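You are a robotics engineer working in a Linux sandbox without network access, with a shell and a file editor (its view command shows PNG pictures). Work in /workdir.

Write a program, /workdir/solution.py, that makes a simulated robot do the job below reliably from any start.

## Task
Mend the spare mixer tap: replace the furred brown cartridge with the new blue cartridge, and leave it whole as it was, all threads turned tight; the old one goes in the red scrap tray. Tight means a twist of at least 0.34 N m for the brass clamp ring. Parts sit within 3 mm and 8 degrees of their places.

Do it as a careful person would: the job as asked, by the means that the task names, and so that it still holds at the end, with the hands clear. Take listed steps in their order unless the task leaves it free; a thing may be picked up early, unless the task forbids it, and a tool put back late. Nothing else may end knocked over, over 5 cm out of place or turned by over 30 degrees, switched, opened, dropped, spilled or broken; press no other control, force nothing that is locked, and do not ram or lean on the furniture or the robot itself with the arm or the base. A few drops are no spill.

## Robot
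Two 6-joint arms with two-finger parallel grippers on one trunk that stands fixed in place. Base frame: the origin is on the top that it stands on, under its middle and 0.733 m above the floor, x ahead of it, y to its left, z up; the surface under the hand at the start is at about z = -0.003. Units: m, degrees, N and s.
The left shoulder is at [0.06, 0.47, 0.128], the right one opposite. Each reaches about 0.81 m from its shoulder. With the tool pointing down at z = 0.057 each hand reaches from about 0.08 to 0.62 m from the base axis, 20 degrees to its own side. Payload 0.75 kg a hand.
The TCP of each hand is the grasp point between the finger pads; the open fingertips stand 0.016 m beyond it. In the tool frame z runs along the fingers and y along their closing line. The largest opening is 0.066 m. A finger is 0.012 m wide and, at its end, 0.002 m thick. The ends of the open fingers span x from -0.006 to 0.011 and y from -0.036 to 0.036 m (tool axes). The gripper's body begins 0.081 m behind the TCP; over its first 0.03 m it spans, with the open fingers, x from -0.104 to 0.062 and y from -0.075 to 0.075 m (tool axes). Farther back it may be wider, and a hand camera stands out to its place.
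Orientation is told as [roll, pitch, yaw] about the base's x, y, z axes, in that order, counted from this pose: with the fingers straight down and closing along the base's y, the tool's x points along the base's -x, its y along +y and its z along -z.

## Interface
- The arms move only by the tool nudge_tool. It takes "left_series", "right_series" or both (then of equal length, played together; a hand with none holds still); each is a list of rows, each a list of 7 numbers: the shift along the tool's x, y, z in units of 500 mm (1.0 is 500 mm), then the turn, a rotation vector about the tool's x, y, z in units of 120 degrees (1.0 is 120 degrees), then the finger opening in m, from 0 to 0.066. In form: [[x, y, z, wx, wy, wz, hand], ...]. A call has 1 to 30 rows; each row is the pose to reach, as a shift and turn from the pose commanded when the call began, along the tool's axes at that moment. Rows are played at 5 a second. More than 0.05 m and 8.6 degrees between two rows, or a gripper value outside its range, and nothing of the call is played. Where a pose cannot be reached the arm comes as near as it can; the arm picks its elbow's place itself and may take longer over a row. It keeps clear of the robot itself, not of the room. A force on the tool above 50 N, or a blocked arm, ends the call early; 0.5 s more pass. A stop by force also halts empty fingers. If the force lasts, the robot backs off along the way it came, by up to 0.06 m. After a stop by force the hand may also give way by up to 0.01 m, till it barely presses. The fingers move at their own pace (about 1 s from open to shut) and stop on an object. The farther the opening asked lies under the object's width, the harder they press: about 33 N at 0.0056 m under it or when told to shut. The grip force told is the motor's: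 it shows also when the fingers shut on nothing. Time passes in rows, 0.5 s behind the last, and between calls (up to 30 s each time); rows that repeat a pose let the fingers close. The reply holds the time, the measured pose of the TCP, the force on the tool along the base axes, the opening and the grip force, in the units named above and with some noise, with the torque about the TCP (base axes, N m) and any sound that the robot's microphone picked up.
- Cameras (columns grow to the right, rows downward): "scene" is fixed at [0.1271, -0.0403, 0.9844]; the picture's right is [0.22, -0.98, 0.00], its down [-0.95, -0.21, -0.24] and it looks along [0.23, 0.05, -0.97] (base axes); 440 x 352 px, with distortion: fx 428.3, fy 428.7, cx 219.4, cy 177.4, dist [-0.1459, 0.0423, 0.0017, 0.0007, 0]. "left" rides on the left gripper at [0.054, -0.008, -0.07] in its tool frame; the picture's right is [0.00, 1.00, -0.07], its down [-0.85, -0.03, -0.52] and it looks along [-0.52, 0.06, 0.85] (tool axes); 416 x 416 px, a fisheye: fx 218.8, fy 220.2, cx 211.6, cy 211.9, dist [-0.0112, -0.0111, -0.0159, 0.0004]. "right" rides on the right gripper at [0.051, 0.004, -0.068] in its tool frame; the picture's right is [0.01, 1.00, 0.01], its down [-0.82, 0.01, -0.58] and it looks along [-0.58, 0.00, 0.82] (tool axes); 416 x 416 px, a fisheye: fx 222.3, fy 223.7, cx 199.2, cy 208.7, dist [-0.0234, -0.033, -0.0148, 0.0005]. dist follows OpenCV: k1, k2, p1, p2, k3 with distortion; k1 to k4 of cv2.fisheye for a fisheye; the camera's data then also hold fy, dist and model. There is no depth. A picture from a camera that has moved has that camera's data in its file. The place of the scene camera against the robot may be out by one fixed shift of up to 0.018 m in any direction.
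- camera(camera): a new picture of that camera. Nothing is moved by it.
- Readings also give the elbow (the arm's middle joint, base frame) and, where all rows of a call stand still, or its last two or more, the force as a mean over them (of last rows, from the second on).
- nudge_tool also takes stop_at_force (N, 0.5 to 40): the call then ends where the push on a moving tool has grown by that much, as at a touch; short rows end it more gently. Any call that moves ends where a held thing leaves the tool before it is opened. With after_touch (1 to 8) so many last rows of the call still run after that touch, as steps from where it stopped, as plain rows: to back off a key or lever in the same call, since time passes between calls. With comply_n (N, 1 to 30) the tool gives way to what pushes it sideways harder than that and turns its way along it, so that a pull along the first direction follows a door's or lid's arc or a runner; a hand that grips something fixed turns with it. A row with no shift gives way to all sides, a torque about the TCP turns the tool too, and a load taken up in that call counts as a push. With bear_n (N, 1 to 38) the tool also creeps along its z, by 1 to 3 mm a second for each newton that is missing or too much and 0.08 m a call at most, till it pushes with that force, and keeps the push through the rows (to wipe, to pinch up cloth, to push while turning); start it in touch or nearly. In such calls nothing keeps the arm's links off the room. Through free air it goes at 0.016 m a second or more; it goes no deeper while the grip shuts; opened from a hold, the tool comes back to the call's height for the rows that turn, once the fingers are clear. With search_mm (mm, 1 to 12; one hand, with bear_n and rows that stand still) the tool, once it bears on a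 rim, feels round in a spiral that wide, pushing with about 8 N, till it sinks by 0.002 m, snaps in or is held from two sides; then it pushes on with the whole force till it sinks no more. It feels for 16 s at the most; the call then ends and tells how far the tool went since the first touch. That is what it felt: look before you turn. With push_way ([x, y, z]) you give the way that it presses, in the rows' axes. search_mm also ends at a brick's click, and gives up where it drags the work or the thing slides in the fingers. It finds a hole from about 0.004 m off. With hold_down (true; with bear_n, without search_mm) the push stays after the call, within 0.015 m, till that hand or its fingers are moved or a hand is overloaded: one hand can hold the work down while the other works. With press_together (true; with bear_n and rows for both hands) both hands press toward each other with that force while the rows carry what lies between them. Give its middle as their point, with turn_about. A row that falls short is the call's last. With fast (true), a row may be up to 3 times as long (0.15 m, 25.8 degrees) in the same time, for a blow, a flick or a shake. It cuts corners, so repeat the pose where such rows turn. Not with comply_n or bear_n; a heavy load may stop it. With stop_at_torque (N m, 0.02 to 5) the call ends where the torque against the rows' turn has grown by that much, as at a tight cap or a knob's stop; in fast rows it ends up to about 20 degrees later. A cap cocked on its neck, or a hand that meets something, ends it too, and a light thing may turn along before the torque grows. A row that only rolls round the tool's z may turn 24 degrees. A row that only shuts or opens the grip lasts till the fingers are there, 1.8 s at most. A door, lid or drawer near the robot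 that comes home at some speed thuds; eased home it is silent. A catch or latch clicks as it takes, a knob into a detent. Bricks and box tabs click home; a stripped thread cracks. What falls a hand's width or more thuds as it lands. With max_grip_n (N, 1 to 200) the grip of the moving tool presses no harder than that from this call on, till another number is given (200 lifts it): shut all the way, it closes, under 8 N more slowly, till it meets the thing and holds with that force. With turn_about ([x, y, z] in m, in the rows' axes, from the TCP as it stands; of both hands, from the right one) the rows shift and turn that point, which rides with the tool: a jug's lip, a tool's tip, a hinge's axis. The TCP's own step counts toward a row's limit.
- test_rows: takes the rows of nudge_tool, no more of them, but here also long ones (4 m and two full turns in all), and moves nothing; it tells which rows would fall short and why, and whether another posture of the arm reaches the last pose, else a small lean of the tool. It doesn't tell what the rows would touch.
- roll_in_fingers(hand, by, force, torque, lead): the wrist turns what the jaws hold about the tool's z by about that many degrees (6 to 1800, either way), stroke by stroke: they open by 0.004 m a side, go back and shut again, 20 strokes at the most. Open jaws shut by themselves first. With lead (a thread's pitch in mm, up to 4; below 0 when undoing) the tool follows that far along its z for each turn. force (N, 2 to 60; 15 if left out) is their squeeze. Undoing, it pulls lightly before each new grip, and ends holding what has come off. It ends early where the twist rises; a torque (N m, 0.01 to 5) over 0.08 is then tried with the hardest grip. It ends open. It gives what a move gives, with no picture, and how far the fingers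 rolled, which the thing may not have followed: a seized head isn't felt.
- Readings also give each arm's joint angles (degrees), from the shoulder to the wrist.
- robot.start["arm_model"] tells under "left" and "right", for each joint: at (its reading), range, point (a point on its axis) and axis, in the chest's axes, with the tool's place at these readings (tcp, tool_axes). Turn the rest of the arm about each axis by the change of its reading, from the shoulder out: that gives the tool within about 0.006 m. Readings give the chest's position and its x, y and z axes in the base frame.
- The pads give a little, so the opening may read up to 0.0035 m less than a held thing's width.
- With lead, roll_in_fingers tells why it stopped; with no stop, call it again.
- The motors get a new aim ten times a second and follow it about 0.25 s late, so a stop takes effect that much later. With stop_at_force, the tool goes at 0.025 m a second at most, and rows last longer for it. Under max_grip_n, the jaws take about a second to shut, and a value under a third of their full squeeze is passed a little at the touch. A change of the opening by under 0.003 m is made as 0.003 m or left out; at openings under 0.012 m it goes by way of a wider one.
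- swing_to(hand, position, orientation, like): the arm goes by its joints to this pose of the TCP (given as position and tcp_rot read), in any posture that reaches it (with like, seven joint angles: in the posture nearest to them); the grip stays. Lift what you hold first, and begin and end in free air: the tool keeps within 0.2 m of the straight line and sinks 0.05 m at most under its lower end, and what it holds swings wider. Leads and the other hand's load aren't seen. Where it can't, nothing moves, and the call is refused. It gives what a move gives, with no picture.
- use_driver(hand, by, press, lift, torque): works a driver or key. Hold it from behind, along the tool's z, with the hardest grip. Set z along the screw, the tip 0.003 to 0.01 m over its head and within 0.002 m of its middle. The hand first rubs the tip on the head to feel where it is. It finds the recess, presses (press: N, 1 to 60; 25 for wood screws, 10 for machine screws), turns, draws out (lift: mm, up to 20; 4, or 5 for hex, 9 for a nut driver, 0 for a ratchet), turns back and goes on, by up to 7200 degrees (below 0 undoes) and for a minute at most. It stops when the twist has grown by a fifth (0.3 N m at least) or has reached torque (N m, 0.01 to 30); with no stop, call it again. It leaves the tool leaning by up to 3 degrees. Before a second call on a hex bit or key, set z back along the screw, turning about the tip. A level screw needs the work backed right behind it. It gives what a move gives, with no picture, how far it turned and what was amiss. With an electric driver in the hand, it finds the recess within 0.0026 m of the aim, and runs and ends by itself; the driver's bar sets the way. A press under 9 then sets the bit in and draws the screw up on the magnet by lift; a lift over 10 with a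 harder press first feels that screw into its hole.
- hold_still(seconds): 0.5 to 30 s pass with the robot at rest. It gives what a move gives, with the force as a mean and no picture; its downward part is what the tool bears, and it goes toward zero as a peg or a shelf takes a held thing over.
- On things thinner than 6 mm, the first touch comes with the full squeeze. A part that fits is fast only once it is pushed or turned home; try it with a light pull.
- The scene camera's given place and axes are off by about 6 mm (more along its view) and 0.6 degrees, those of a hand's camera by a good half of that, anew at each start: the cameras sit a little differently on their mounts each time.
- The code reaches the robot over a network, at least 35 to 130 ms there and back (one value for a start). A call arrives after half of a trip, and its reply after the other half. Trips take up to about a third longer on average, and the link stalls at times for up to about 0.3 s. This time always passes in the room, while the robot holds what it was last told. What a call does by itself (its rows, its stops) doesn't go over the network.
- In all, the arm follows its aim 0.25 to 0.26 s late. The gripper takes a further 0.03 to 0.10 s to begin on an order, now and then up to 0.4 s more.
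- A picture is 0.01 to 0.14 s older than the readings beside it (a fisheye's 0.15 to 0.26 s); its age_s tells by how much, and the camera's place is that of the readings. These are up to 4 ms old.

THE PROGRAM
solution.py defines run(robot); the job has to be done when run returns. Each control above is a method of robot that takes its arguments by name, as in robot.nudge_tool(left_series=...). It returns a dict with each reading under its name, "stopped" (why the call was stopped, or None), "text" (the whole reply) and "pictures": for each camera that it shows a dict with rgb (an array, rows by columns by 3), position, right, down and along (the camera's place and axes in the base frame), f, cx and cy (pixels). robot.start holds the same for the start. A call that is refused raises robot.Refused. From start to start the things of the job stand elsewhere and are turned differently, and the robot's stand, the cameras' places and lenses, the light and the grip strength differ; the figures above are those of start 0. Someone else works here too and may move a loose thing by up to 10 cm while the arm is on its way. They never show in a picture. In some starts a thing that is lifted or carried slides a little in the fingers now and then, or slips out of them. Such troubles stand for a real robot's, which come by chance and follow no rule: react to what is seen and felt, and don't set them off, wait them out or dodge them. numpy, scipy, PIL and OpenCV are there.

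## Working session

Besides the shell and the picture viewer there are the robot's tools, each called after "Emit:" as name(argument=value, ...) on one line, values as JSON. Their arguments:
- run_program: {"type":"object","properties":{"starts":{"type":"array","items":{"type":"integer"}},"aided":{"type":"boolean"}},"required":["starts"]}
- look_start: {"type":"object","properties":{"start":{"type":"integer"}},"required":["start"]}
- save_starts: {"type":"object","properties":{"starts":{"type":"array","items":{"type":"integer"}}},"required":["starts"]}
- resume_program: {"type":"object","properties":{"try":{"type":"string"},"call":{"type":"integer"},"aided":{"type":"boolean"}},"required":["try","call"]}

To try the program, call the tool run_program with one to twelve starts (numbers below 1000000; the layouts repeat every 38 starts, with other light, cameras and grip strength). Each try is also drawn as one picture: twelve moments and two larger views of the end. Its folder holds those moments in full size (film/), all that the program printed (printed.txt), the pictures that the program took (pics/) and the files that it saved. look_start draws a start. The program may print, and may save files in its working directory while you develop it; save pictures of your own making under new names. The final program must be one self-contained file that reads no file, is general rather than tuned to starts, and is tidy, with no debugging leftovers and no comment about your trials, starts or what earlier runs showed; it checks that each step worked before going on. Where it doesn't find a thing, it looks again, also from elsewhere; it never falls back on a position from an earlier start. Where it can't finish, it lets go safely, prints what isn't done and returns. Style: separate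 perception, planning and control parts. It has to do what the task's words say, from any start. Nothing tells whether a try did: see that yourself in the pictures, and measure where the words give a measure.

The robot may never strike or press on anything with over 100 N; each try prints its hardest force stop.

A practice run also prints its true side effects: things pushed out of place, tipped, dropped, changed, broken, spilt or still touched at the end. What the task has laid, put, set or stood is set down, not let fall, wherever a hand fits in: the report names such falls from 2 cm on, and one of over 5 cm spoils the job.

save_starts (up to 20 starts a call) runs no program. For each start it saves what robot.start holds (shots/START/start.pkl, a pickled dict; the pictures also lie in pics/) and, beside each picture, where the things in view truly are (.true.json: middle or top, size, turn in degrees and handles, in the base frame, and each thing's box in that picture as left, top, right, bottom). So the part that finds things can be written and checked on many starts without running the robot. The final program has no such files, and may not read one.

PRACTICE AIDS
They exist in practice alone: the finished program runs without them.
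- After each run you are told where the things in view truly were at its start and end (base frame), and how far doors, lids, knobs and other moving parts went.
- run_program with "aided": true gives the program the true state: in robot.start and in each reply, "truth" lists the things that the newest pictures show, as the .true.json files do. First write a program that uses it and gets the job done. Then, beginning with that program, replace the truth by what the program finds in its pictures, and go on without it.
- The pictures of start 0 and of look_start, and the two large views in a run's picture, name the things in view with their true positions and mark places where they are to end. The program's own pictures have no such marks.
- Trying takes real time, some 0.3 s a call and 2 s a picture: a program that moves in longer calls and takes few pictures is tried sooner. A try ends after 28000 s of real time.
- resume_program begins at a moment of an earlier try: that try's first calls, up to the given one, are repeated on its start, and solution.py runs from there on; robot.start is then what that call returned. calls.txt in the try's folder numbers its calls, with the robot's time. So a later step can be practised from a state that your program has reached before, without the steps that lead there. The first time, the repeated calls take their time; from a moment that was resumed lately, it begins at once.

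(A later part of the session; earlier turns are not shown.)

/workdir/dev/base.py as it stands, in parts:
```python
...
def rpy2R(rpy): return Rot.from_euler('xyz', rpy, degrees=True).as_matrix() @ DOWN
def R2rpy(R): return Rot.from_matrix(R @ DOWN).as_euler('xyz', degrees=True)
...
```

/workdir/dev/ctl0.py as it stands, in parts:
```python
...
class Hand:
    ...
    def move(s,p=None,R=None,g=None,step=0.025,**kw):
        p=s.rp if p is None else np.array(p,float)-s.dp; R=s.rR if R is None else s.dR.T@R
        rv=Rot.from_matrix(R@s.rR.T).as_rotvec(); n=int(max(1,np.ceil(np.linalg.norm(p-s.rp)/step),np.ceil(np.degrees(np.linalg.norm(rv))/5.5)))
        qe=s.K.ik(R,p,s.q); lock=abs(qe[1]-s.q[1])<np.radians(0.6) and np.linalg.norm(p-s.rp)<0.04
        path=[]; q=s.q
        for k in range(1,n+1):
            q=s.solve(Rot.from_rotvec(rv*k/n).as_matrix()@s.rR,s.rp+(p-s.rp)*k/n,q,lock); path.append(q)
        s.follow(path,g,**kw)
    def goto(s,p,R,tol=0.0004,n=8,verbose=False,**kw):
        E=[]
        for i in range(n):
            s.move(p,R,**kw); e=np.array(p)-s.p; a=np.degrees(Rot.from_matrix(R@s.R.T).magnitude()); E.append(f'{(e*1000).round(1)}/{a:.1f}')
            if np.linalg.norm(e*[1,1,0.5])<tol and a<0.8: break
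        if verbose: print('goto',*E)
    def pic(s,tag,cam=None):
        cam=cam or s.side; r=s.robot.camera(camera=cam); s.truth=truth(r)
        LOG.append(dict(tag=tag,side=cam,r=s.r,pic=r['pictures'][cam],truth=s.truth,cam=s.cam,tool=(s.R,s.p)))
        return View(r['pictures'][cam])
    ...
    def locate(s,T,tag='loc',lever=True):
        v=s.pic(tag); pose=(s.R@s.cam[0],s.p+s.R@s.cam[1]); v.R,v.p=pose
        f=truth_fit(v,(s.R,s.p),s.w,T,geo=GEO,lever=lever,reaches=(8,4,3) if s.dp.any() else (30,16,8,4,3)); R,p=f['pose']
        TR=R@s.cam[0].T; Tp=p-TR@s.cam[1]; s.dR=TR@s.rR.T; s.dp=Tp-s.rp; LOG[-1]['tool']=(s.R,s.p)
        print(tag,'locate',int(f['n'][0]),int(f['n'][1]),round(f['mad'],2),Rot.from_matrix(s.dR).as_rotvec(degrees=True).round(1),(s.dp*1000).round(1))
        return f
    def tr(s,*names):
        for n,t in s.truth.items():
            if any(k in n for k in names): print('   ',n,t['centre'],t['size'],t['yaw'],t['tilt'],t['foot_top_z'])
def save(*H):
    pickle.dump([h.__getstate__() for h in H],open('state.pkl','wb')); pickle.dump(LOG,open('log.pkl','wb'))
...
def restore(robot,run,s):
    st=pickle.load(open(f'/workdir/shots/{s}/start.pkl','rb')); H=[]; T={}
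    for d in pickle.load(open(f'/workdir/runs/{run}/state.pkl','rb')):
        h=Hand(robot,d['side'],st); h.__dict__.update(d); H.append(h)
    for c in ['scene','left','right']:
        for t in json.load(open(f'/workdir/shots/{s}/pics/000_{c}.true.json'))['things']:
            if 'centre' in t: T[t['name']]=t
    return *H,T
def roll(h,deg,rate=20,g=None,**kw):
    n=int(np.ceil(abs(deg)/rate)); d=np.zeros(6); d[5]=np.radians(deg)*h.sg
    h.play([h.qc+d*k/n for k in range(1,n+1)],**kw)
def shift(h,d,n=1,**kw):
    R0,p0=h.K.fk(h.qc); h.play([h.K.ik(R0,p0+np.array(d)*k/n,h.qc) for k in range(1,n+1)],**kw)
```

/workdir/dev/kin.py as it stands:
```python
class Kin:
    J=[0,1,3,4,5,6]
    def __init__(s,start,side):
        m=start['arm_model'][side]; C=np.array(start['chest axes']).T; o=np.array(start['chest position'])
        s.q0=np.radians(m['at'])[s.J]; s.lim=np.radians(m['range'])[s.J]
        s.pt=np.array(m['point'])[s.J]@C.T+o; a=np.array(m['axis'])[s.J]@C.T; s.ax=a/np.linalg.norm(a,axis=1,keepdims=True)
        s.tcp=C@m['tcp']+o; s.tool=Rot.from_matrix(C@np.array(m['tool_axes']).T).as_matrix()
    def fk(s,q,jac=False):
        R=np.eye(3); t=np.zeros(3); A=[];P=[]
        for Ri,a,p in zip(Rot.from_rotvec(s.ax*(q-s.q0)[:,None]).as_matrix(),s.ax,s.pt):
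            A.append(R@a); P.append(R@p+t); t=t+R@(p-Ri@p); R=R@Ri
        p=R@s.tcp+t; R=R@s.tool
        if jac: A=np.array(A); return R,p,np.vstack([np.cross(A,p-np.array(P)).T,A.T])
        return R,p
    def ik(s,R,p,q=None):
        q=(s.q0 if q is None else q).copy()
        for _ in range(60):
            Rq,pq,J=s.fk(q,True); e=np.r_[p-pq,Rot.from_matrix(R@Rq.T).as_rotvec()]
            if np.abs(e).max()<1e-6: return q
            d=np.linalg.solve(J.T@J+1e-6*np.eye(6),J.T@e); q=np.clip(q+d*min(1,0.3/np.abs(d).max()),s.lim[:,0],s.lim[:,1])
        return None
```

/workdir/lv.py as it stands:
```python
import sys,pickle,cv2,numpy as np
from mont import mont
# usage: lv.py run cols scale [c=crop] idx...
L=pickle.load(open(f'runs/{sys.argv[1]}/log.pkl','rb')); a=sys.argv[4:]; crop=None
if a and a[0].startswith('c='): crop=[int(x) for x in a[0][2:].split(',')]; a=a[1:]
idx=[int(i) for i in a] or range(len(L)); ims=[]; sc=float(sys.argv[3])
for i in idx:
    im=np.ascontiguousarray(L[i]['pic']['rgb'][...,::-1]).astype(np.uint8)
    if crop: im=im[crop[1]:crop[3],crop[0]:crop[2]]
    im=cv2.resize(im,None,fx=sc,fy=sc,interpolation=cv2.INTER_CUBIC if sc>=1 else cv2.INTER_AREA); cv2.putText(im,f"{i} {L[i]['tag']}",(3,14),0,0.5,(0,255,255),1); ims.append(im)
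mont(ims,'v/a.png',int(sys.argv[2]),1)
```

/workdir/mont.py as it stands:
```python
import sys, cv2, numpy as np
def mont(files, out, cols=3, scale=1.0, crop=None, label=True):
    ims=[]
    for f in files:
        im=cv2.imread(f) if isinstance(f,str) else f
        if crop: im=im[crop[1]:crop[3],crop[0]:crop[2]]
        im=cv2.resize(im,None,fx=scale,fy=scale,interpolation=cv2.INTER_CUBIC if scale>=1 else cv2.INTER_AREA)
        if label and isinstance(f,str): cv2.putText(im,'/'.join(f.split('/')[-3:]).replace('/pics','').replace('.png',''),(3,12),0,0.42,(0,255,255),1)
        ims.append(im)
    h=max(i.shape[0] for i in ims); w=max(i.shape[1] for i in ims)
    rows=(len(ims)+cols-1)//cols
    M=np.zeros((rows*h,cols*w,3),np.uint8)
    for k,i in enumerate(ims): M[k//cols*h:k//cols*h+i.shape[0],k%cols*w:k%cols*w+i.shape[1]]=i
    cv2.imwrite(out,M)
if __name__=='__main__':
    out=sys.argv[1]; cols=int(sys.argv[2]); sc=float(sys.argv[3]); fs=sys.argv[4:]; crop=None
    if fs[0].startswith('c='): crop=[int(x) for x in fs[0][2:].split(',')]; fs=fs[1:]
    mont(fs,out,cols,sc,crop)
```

```bash
cd /workdir; tail -1 runs/010_start0/calls.txt; python3 lv.py 010_start0 3 1.4 c=0,0,416,330 0 2 4 5 6 8 9 10
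```

```text
280 269.0 s camera
```

View /workdir/v/a.png

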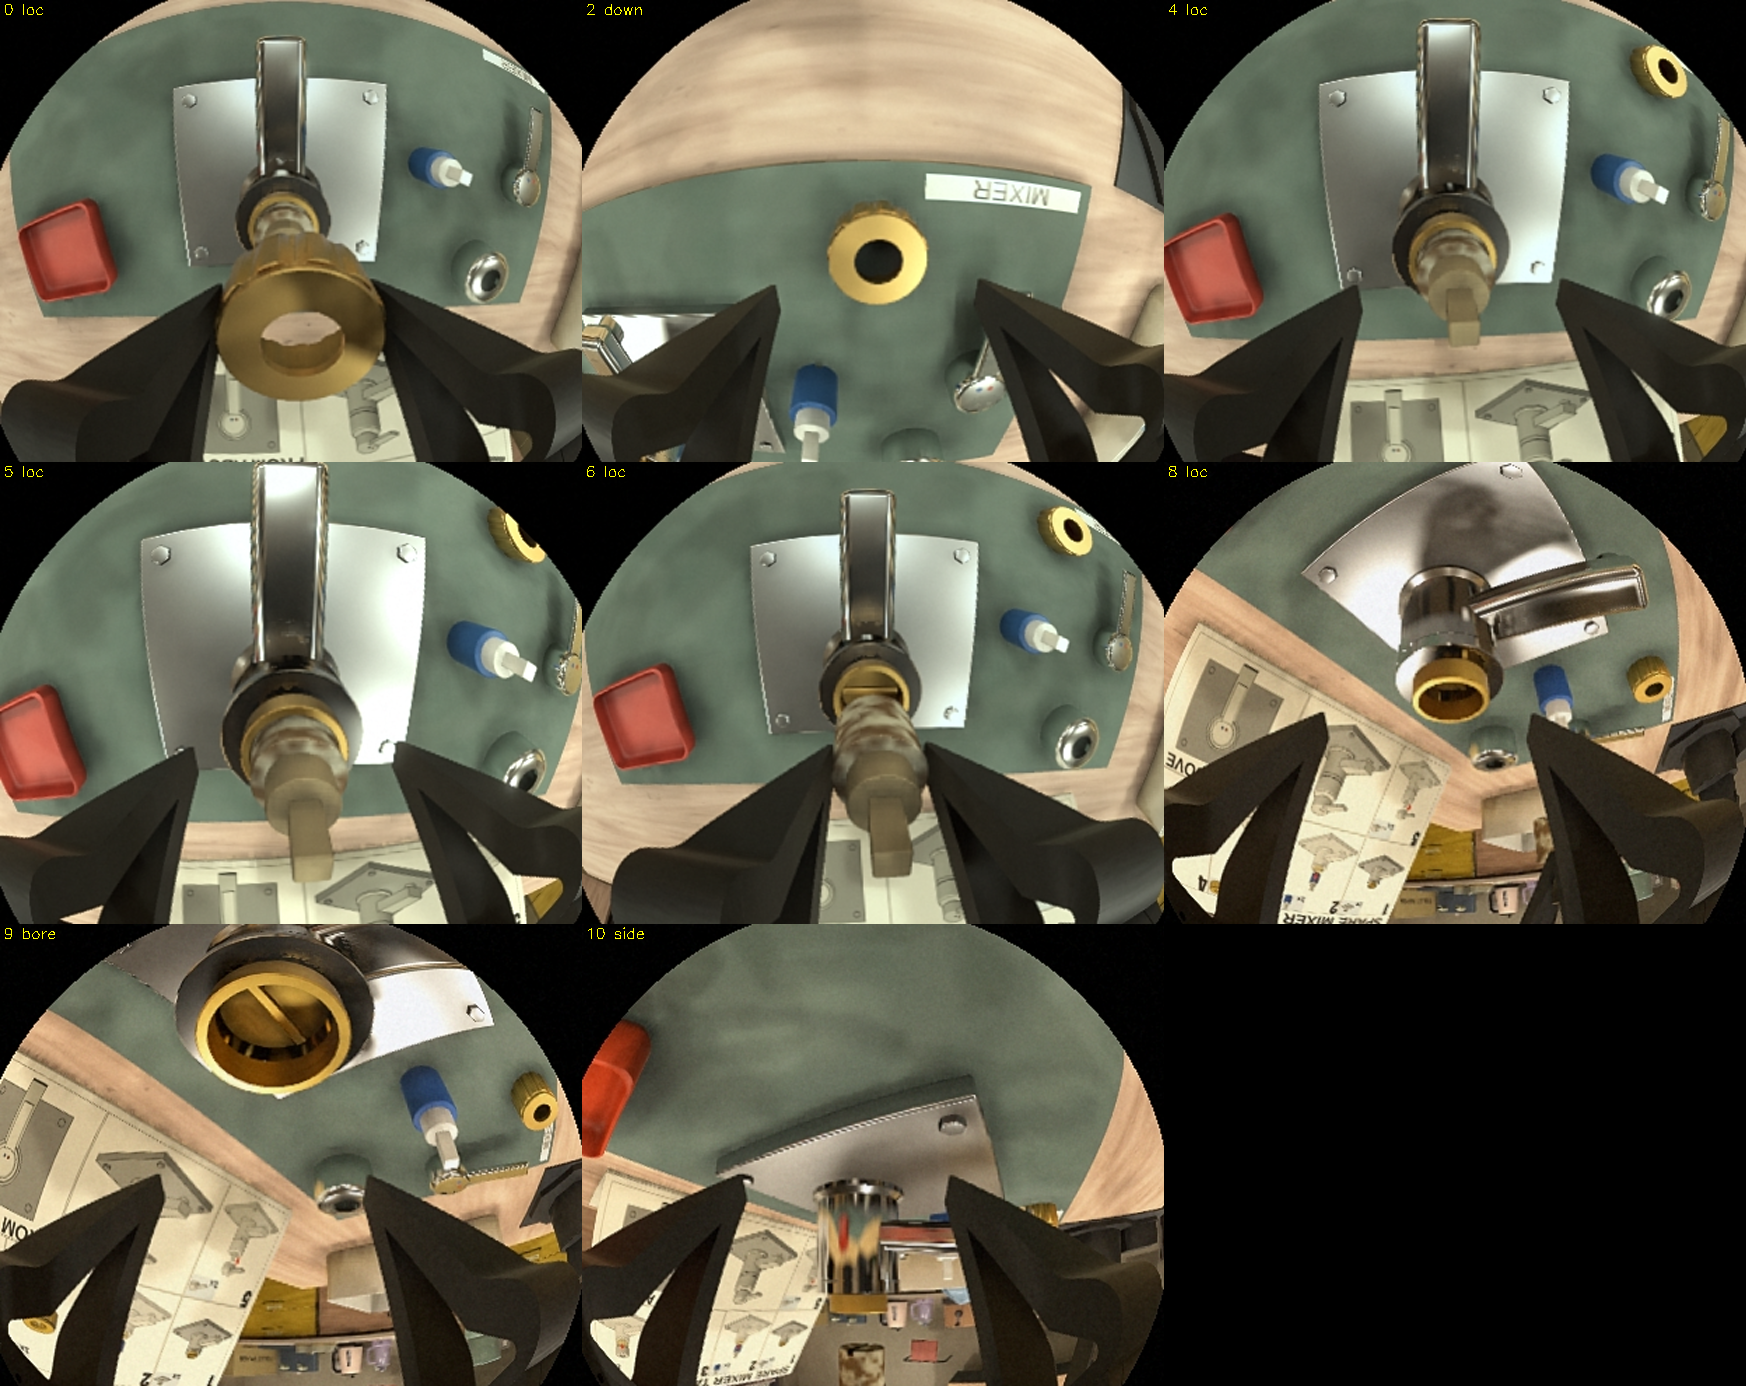

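```bash
cd /workdir; cat > dev/e4.py <<'E'
def run(robot):
    L,Rr,T=restore(robot,'010_start0',0); R=rpy2R([0,0,5]); c=np.array([0.375,0.05,0]); T['spare mixer tap']['centre'][1]=0.0473
    try:
        Rr.move([0.30,-0.10,0.10],rpy2R([0,-60,65]))
        L.move([0.31,-0.02,0.19],R); Rr.pic('under')
        roll(L,-90,12); Rr.pic('under')
        roll(L,45,12); Rr.pic('under')
        L.move(c+[0,0,0.17],R)
        Rr.move([0.30,-0.15,0.2],rpy2R([0,-30,60]))
        L.goto(c+[0,0,0.155],R); L.locate(T,lever=False); L.tr('brown')
        for yaw in (5,-40,-85,-175):
            R=rpy2R([0,0,yaw])
            if yaw<0: roll(L,yaw-R2rpy(L.R)[2],12)
            L.goto(c+[0,0,0.149],R); L.locate(T,lever=False); L.tr('brown')
            for k in range(10): shift(L,[0,0,-0.0033]); print((L.p*1000).round(1)[2],L.r['left_contact_force'][2],L.r.get('heard',''),end='|')
            L.pic('in'); L.tr('brown','spare')
            shift(L,[0,0,0.035],5); print(L.r.get('heard',''))
    finally: save(L,Rr)
E
cat dev/base.py dev/vis0.py dev/kin.py dev/ctl0.py dev/e4.py > solution.py
```

```text
(no output)
```

Emit:
resume_program(try="010_start0", call=280, aided=true)

```text
start 0: the program crashed; ended at 271 s after 1 calls; force stops 0; side effects: tap old is still touched; picture: runs/011_start0/film.png
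truly, at the start (base frame, m): new blue cartridge middle [0.331, 0.169, 0.041], turned -8.0 degrees; chrome cover middle [0.375, 0.047, 0.105], turned -85.0 degrees; tap lever middle [0.343, 0.045, 0.146], turned -85.0 degrees; red scrap tray top [0.425, -0.164, 0.011], turned 101.0 degrees; spare mixer tap middle [0.344, 0.045, 0.053], turned -85.0 degrees; red scrap tray middle [0.425, -0.164, 0.019], turned 101.0 degrees; mixer work board middle [0.345, 0.045, 0.002], turned -85.0 degrees; mixer tap leaflet middle [0.62, 0.137, 0.12], turned -82.0 degrees
truly, at the end (base frame, m): new blue cartridge middle [0.331, 0.169, 0.041], turned -8.0 degrees; brass clamp ring middle [0.229, 0.201, 0.018], turned 40.0 degrees; chrome cover middle [0.419, 0.252, 0.025], turned -84.0 degrees; tap lever middle [0.29, 0.279, 0.023], turned -85.0 degrees; furred brown cartridge middle [0.376, 0.05, 0.156], turned -85.0 degrees; red scrap tray top [0.425, -0.164, 0.011], turned 101.0 degrees; spare mixer tap middle [0.344, 0.047, 0.053], turned -85.0 degrees; mixer work board middle [0.345, 0.045, 0.002], turned -85.0 degrees; red scrap tray middle [0.425, -0.164, 0.019], turned 101.0 degrees; mixer tap leaflet middle [0.62, 0.137, 0.12], turned -82.0 degrees
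Traceback (most recent call last):
  File "solution.py", line 324, in run
    L.move([0.31,-0.02,0.19],R); Rr.pic('under')
    ~~~~~~^^^^^^^^^^^^^^^^^^^^^
  File "solution.py", line 278, in move
    qe=s.K.ik(R,p,s.q); lock=abs(qe[1]-s.q[1])<np.radians(0.6) and np.linalg.norm(p-s.rp)<0.04
                                 ~~^^^
TypeError: 'NoneType' object is not subscriptable
```

```bash
cd /workdir; tail -1 runs/011_start0/calls.txt; head -c 700 runs/011_start0/printed.txt; python3 lv.py 011_start0 3 1.4 c=0,0,416,416 0 1 2 4 8 10
```

```text
281 270.5 s nudge_tool
Traceback (most recent call last):
  File "solution.py", line 324, in run
    L.move([0.31,-0.02,0.19],R); Rr.pic('under')
    ~~~~~~^^^^^^^^^^^^^^^^^^^^^
  File "solution.py", line 278, in move
    qe=s.K.ik(R,p,s.q); lock=abs(qe[1]-s.q[1])<np.radians(0.6) and np.linalg.norm(p-s.rp)<0.04
                                 ~~^^^
TypeError: 'NoneType' object is not subscriptableTraceback (most recent call last):
  File "/workdir/lv.py", line 8, in <module>
    im=np.ascontiguousarray(L[i]['pic']['rgb'][...,::-1]).astype(np.uint8)
                            ~^^^
IndexError: list index out of range
```

View /workdir/v/a.png

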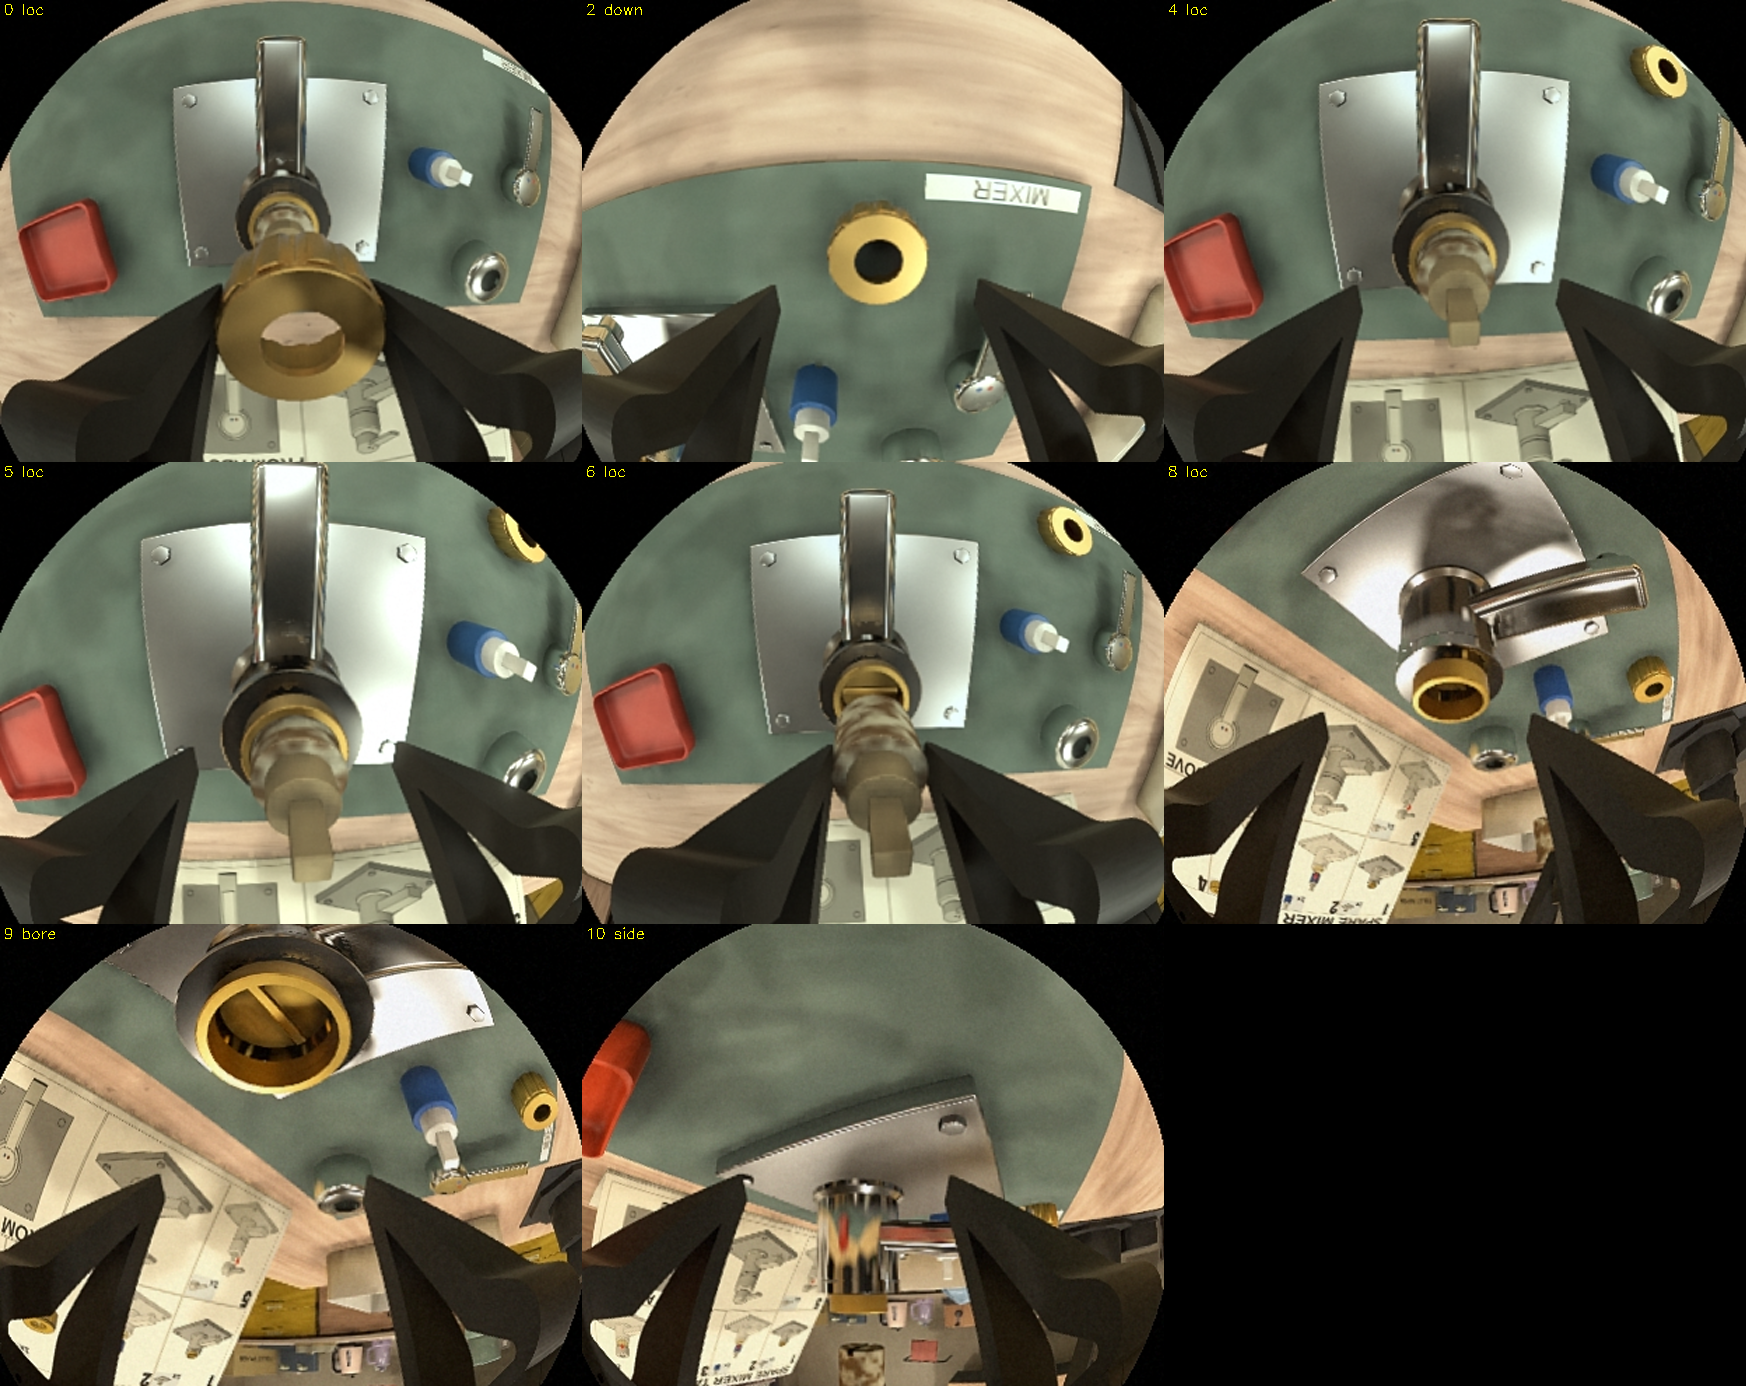

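```bash
cd /workdir && ls && ls dev runs && wc -l dev/* && cat dev/base.py dev/vis0.py
```

```text
dev
lv.py
mont.py
pics
plot.py
runs
shots
solution.py
start0
t1.py
t2.py
t3.py
t4.py
t5.py
t6.py
tl.py
v
dev:
base.py
ctl0.py
e1.py
e2.py
e3.py
e4.py
kin.py
vis0.py

runs:
003_start0
004_start0
004_start10
004_start2
004_start4
004_start6
004_start9
005_start0
006_start0
007_start0
008_start0
009_start0
010_start0
011_start0
   47 dev/base.py
   95 dev/ctl0.py
   17 dev/e1.py
   27 dev/e2.py
   17 dev/e3.py
   18 dev/e4.py
   21 dev/kin.py
  156 dev/vis0.py
  398 total
import numpy as np, cv2, pickle, time
from scipy.spatial.transform import Rotation as Rot
np.set_printoptions(precision=4, suppress=True, linewidth=200)
DOWN = np.diag([-1.0, 1.0, -1.0])
def rpy2R(rpy): return Rot.from_euler('xyz', rpy, degrees=True).as_matrix() @ DOWN
def R2rpy(R): return Rot.from_matrix(R @ DOWN).as_euler('xyz', degrees=True)
LOG=[]
class Arm:
    def __init__(s, robot, side):
        s.robot=robot; s.side=side; s.r=robot.start
        s.cp=s.p.copy(); s.cR=s.R.copy(); s.g=0.066
    @property
    def p(s): return np.array(s.r[s.side+'_position'])
    @property
    def R(s): return rpy2R(s.r[s.side+'_tcp_rot'])
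    @property
    def F(s): return np.array(s.r[s.side+'_contact_force'])
    @property
    def w(s): return s.r[s.side+'_gripper_width']
    def show(s,tag=''):
        r=s.r; k=s.side
        extra=[l for l in r['text'].split('\n') if not l.startswith(('left_','right_','chest','time'))]
        print(f"{tag} t={r['time']} p={s.p} cmd={s.cp} rot={r[k+'_tcp_rot']} F={r[k+'_contact_force']} T={r[k+'_ft_torque']} w={s.w} gf={r[k+'_grip_force']} stop={r['stopped']} {extra}")
    def rows(s, poses):
        return [list(s.cR.T@(p-s.cp)/0.5)+list(Rot.from_matrix(s.cR.T@R).as_rotvec(degrees=True)/120)+[g] for p,R,g in poses]
    def play(s, poses, **kw):
        rows=[[float(x) for x in r] for r in s.rows(poses)]
        s.r=s.robot.nudge_tool(**{s.side+'_series':rows},**kw)
        s.cp,s.cR,s.g=poses[-1]
        return s.r
    def move(s,p=None,R=None,g=None,step=0.03,hold=0,**kw):
        p=s.cp if p is None else np.array(p,float); R=s.cR if R is None else R; g=s.g if g is None else g
        rv=Rot.from_matrix(R@s.cR.T).as_rotvec()
        n=int(max(1,np.ceil(np.linalg.norm(p-s.cp)/step),np.ceil(np.degrees(np.linalg.norm(rv))/8)))
        poses=[(s.cp+(p-s.cp)*k/n,Rot.from_rotvec(rv*k/n).as_matrix()@s.cR,g) for k in range(1,n+1)]
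        poses+=[poses[-1]]*hold
        for i in range(0,len(poses),30):
            r=s.play(poses[i:i+30],**kw)
            if r['stopped']: break
        return r
    def pic(s,tag,cam=None):
        cam=cam or s.side
        r=s.robot.camera(camera=cam); s.r=r
        LOG.append((tag,cam,r)); pickle.dump(LOG,open('log.pkl','wb'))
        return r['pictures'][cam]
def truth(r):
    return {t['name']:t for t in r['truth'] if 'centre' in t} if isinstance(r['truth'],list) else r['truth']
from scipy.optimize import least_squares
from scipy import ndimage
class View:
    def __init__(s,pic):
        s.rgb=np.asarray(pic['rgb']).astype(np.float32)
        s.f=np.array([pic['f'],pic.get('fy',pic['f'])]); s.c=np.array([pic['cx'],pic['cy']])
        s.k=np.array(pic.get('dist',[0]*5),float); s.fish=pic.get('model')=='fisheye'
        R=np.array([pic['right'],pic['down'],pic['along']],float).T
        u,_,vt=np.linalg.svd(R); s.R=u@vt; s.p=np.array(pic['position'],float)
    def proj(s,X,pose=None):
        R,p=pose if pose is not None else (s.R,s.p)
        Xc=(np.asarray(X,float)-p)@R; k=s.k
        if s.fish:
            r=np.hypot(Xc[...,0],Xc[...,1])+1e-12; th=np.arctan2(r,Xc[...,2]); t=np.minimum(th,1.15); t2=t*t
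            d=t*(1+t2*(k[0]+t2*(k[1]+t2*(k[2]+t2*k[3]))))+0.5*(th-t)
            xy=Xc[...,:2]*(d/r)[...,None]
        else:
            x=Xc[...,0]/Xc[...,2]; y=Xc[...,1]/Xc[...,2]; r2=x*x+y*y; g=1+r2*(k[0]+r2*(k[1]+r2*k[4]))
            xy=np.stack([x*g+2*k[2]*x*y+k[3]*(r2+2*x*x),y*g+k[2]*(r2+2*y*y)+2*k[3]*x*y],-1)
        return xy*s.f+s.c
    def rays(s,uv,pose=None):
        R,p=pose if pose is not None else (s.R,s.p)
        xy=(np.asarray(uv,float)-s.c)/s.f; d=np.linalg.norm(xy,axis=-1)+1e-12; k=s.k
        t=np.linspace(0,1.15,400); t2=t*t
        th=np.interp(d,t*(1+t2*(k[0]+t2*(k[1]+t2*(k[2]+t2*k[3])))),t)
        return np.concatenate([xy*(np.sin(th)/d)[...,None],np.cos(th)[...,None]],-1)@R.T
    def sample(s,uv,img=None):
        img=s.rgb if img is None else img
        uv=np.asarray(uv,np.float32)
        return cv2.remap(img,uv[...,0],uv[...,1],cv2.INTER_LINEAR,borderValue=0)
def greenness(rgb):
    b=cv2.GaussianBlur(rgb,(0,0),0.8)
    return (b[...,1]-0.75*b[...,0]-0.25*b[...,2])/(b.mean(-1)+25)
def tint(rgb):
    l=np.log(rgb+12.0)
    return np.stack([l[...,1]-l[...,0],l[...,1]-l[...,2],l.mean(-1)],-1)
def lens_mask(v):
    h,w=v.rgb.shape[:2]; u,vv=np.meshgrid(np.arange(w),np.arange(h))
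    return np.hypot((u-v.c[0])/v.f[0],(vv-v.c[1])/v.f[1])<0.93
def board_distance(v,pts=None,pose=None):
    t=tint(cv2.GaussianBlur(v.rgb,(0,0),1.0))
    if pts is None:
        x,y=np.meshgrid(np.linspace(0.2,0.42,30),np.linspace(-0.22,0.25,60)); pts=np.stack([x,y,0*x],-1).reshape(-1,3)
    uv=np.round(v.proj(pts,pose)).astype(int); h,w=t.shape[:2]
    ok=(uv[:,0]>=0)&(uv[:,0]<w)&(uv[:,1]>=0)&(uv[:,1]<h); uv=uv[ok]
    S=t[uv[:,1],uv[:,0]]; S=S[(S[:,2]>np.log(55))&(S[:,2]<np.log(215))]
    if len(S)<20: return None
    Z=S/[0.03,0.04,0.2]
    dens=np.exp(-0.5*((Z[::5,None]-Z[None])**2).sum(-1)).sum(1)
    m=S[::5][np.argmax(dens*np.exp(4*S[::5,0]))]
    for _ in range(4):
        wt=np.exp(-0.5*(((S-m)/[0.03,0.04,0.2])**2).sum(-1)); m=wt@S/wt.sum()
    d=t-m
    v.board=m
    return np.sqrt((d[...,0]/0.075)**2+(d[...,1]/0.11)**2+(d[...,2]/np.where(d[...,2]>0,0.4,0.75))**2)
def Rz(a): return Rot.from_euler('z',a,degrees=True).as_matrix()
def find_edges(v,dist,block,X,T,N,pose,reach):
    """X points, T tangents, N 3D direction towards the green side."""
    uv=v.proj(X,pose); t=v.proj(X+1e-4*T,pose)-uv; t/=np.linalg.norm(t,axis=1,keepdims=True)+1e-12
    n=np.stack([-t[:,1],t[:,0]],1); n*=-np.sign(((v.proj(X+1e-4*N,pose)-uv)*n).sum(1))[:,None]  # n points away from green
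    o=np.arange(-reach-5,reach+5.01,0.5)
    P=uv[:,None]+o[None,:,None]*n[:,None]
    D=v.sample(P,dist); B=v.sample(P,1-block)<0.99; C=v.sample(P)
    C=(C*2+v.sample(P+t[:,None])+v.sample(P-t[:,None]))/4
    G=np.linalg.norm(ndimage.gaussian_filter1d(C,1.2,axis=1,order=1),axis=2)
    green=np.clip((1.1-D)/0.5,0,1)
    k=np.r_[np.ones(6),np.zeros(5),-np.ones(6)]/6
    S=ndimage.correlate1d(green,k,axis=1,mode='nearest'); Bk=ndimage.maximum_filter1d(B,13,axis=1)
    S=np.where(Bk|(np.abs(o)>reach),-1,S)
    j=np.argmax(S-0.15*(o/reach)**2,axis=1); i=np.arange(len(X)); ok=S[i,j]>0.6
    W=np.where(np.abs(o[None]-o[j][:,None])<=2,G,0); j=np.clip(np.argmax(W,1),1,len(o)-2)
    a,b,c=G[i,j-1],G[i,j],G[i,j+1]; ok&=(b>=a)&(b>=c)
    off=o[j]+0.25*(a-c)/np.minimum(a-2*b+c,-1e-6)
    return ok,uv+off[:,None]*n,n
def rect_pts(n):
    """unit square edge points, tangents, outward normals"""
    s=np.linspace(-0.97,0.97,n); X=[];T=[];N=[]
    for d in [(1,0),(0,1),(-1,0),(0,-1)]:
        d=np.array([*d,0.]); t=np.array([-d[1],d[0],0]); X.append(d+s[:,None]*t); T.append(np.tile(t,(n,1))); N.append(np.tile(d,(n,1)))
    return np.vstack(X),np.vstack(T),np.vstack(N)
def fill_hull(mask,uv):
    cv2.fillConvexPoly(mask,cv2.convexHull(np.round(np.clip(uv,-2000,2000)).astype(np.int32)),1)
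def cyl(r,z0,z1,n=20):
    a=np.linspace(0,2*np.pi,n,endpoint=False); return np.vstack([np.stack([r*np.cos(a),r*np.sin(a),0*a+z],1) for z in np.linspace(z0,z1,3)])
def box(x,y,z): return np.array([[a,b,c] for a in np.linspace(*x,4) for b in y for c in z])
def finger_hulls(w):
    out=[]
    for sg in (1,-1):
        st=[(0.018,0.008,0.003),(-0.01,0.014,0.014),(-0.035,0.02,0.026),(-0.05,0.026,0.04),(-0.08,0.03,0.05)]
        for (z0,x0,y0),(z1,x1,y1) in zip(st,st[1:]):
            out.append(np.vstack([box((-x,x),(sg*w/2,sg*(w/2+y)),(z,)) for z,x,y in((z0,x0,y0),(z1,x1,y1))]))
    return out
def moved(pose,x):
    R,p=pose; return Rot.from_rotvec(x[:3]).as_matrix()@R,p+x[3:6]
def lens_block(v):
    h,w=v.rgb.shape[:2]; u,vv=np.meshgrid(np.arange(w),np.arange(h))
    return (v.rays(np.stack([u,vv],-1))@v.R[:,2]<np.cos(np.radians(63))).astype(np.uint8)
def truth_fit(v,tool,w,T,geo=None,lever=True,dbg=None,pose=None,reaches=(30,16,8,4,3)):
    """camera pose in the true base frame, from true board and tap."""
    tap=T['spare mixer tap']; bd=T['mixer work board']; s=(tap['size'][0]+tap['size'][1]+tap['size'][2])/(0.164+0.174+0.092)
    z0=tap['foot_top_z'][0]; yaw=tap['yaw']+90
    org=np.array([*tap['centre'][:2],z0])+Rz(yaw)@[0.031*s,0,0]
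    dist=board_distance(v).astype(np.float32)
    base=lens_block(v)
    for h in finger_hulls(w): fill_hull(base,v.proj(h@tool[0].T+tool[1]))
    pose=pose or (v.R,v.p); U,UT,UN=rect_pts(40)
    g=np.array([0.056,-0.092,0.082,0.008]) if geo is None else np.array(geo)
    def model(q):
        gg=g+q[:4]; Rt=Rz(yaw+q[4]); Rb=Rz(bd['yaw']+90+q[5])
        P=(U*[(gg[0]-gg[1])/2,gg[2],0]+[(gg[0]+gg[1])/2,0,gg[3]])*s@Rt.T+org
        B=U*[bd['size'][1]/2+q[6],bd['size'][0]/2+q[7],0]@Rb.T+[bd['centre'][0]+q[8],bd['centre'][1]+q[9],z0]
        return np.vstack([P,B]),np.vstack([UT@Rt.T,UT@Rb.T]),np.vstack([UN@Rt.T,-UN@Rb.T])
    q=np.zeros(10); sg=np.r_[[0.01,0.01,0.01,1e-5] if geo is None else [1e-5]*4,0.3,0.3,[0.0004]*4]
    for reach in reaches:
        block=base.copy(); m=np.zeros_like(block)
        for h in [cyl(0.028,0,0.118),box((-0.118,0),(-0.016,0.016),(0.03,0.058))]+([cyl(0.022,0.12,0.15),box((-0.086,0),(-0.012,0.012),(0.14,0.156))] if lever else []):
            fill_hull(m,v.proj(h*s@Rz(yaw).T+org,pose))
        block|=m
        X,Tn,N=model(q); ok,uv,n=find_edges(v,dist,block.astype(np.float32),X,Tn,N,pose,reach)
        def res(x):
            pp=moved(pose,x)
            return np.r_[((v.proj(model(x[6:])[0][ok],pp)-uv[ok])*n[ok]).sum(1),x[6:]/sg*(10 if reach>8 else 1),(pp[1]-v.p)/0.02]
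        r=least_squares(res,np.r_[np.zeros(6),q],loss='soft_l1' if reach>4 else 'cauchy',f_scale=max(0.5,reach/10),x_scale=np.r_[[0.01]*3,[0.003]*3,sg])
        pose=moved(pose,r.x); q=r.x[6:]
    e=r.fun[:ok.sum()]
    if dbg is not None:
        K=3; im=cv2.resize(v.rgb[...,::-1].astype(np.uint8),None,fx=K,fy=K,interpolation=cv2.INTER_CUBIC)
        for c in cv2.findContours(block,cv2.RETR_LIST,cv2.CHAIN_APPROX_NONE)[0]: cv2.polylines(im,[c*K+1],True,(255,0,255),1)
        for p in v.proj(model(q)[0],pose): cv2.circle(im,tuple(np.round(np.clip(p,-99,999)*K+1).astype(int)),1,(255,255,0),-1)
        for p in uv[ok]: cv2.circle(im,tuple(np.round(p*K+1).astype(int)),1,(0,0,255),-1)
        dbg.append(im)
    return dict(pose=pose,g=g+q[:4],q=q,n=(ok[:160].sum(),ok[160:].sum()),mad=np.median(np.abs(e)),org=org,yaw=yaw+q[4],s=s)
def finger_dist(v):
    return (cv2.GaussianBlur(v.rgb.max(-1),(0,0),0.7)).astype(np.float32)
def finger_points(F,w):
    """F[2 fingers,3 lines,2 ends,3]; y is measured outward from the pad."""
    X=[];T=[];N=[]
    for i,sg in enumerate((-1,1)):
        for l,(n,lo,hi,inn) in enumerate(((24,0.05,1,(-1,0,-0.3)),(8,0.2,0.8,(0,0,-1)),(24,0.05,1,(1,0,0)))):
            a,b=F[i,l]*[1,sg,1]+[0,sg*w/2,0]; t=np.linspace(lo,hi,n)[:,None]
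            X.append(a+t*(b-a)); T.append(np.tile((b-a)/np.linalg.norm(b-a),(n,1))); N.append(np.tile(inn,(n,1)))
    return np.vstack(X),np.vstack(T),np.vstack(N).astype(float)
def finger_fit(v,cam,w,F):
    I=finger_dist(v); blk=lens_block(v).astype(np.float32)
    X,Tn,N=finger_points(F,w)
    g=np.arange(-0.009,0.0091,0.001); O=np.stack(np.meshgrid(g,g,g),-1).reshape(-1,3)
    L=np.log(cv2.GaussianBlur(I,(0,0),1.0)+10)
    uv=v.proj(X,cam); t=v.proj(X+1e-4*Tn,cam)-uv; t/=np.linalg.norm(t,axis=1,keepdims=True); n=np.stack([-t[:,1],t[:,0]],1); n*=-np.sign(((v.proj(X+1e-4*N,cam)-uv)*n).sum(1))[:,None]
    U=v.proj(X[None,::2]-O[:,None],cam); sc=np.clip(v.sample(U+2.5*n[::2],L)-v.sample(U-2.5*n[::2],L),-0.3,0.7).mean(1)
    x=np.r_[0,0,0,O[np.argmax(sc)],0]
    dark=np.percentile(v.sample((v.proj(X,moved(cam,x))-4*n)[None],I),70)
    dist=np.clip((I-dark)/(0.4*dark+8),0,9).astype(np.float32)
    for reach in (5,3):
        ok,uv,n=find_edges(v,dist,blk,X,Tn,N,moved(cam,x),reach)
        r=least_squares(lambda x:np.r_[((v.proj(X[ok],moved(cam,x))-uv[ok])*n[ok]).sum(1)+x[6],x[:3]/0.005*reach/3,x[3:6]/0.004*0.3,x[6]*reach],x,loss='soft_l1',f_scale=reach/10,x_scale=[0.005]*3+[0.001]*3+[0.3]); x=r.x
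    return x,ok,uv,n,np.median(np.abs(r.fun[:ok.sum()]))
```

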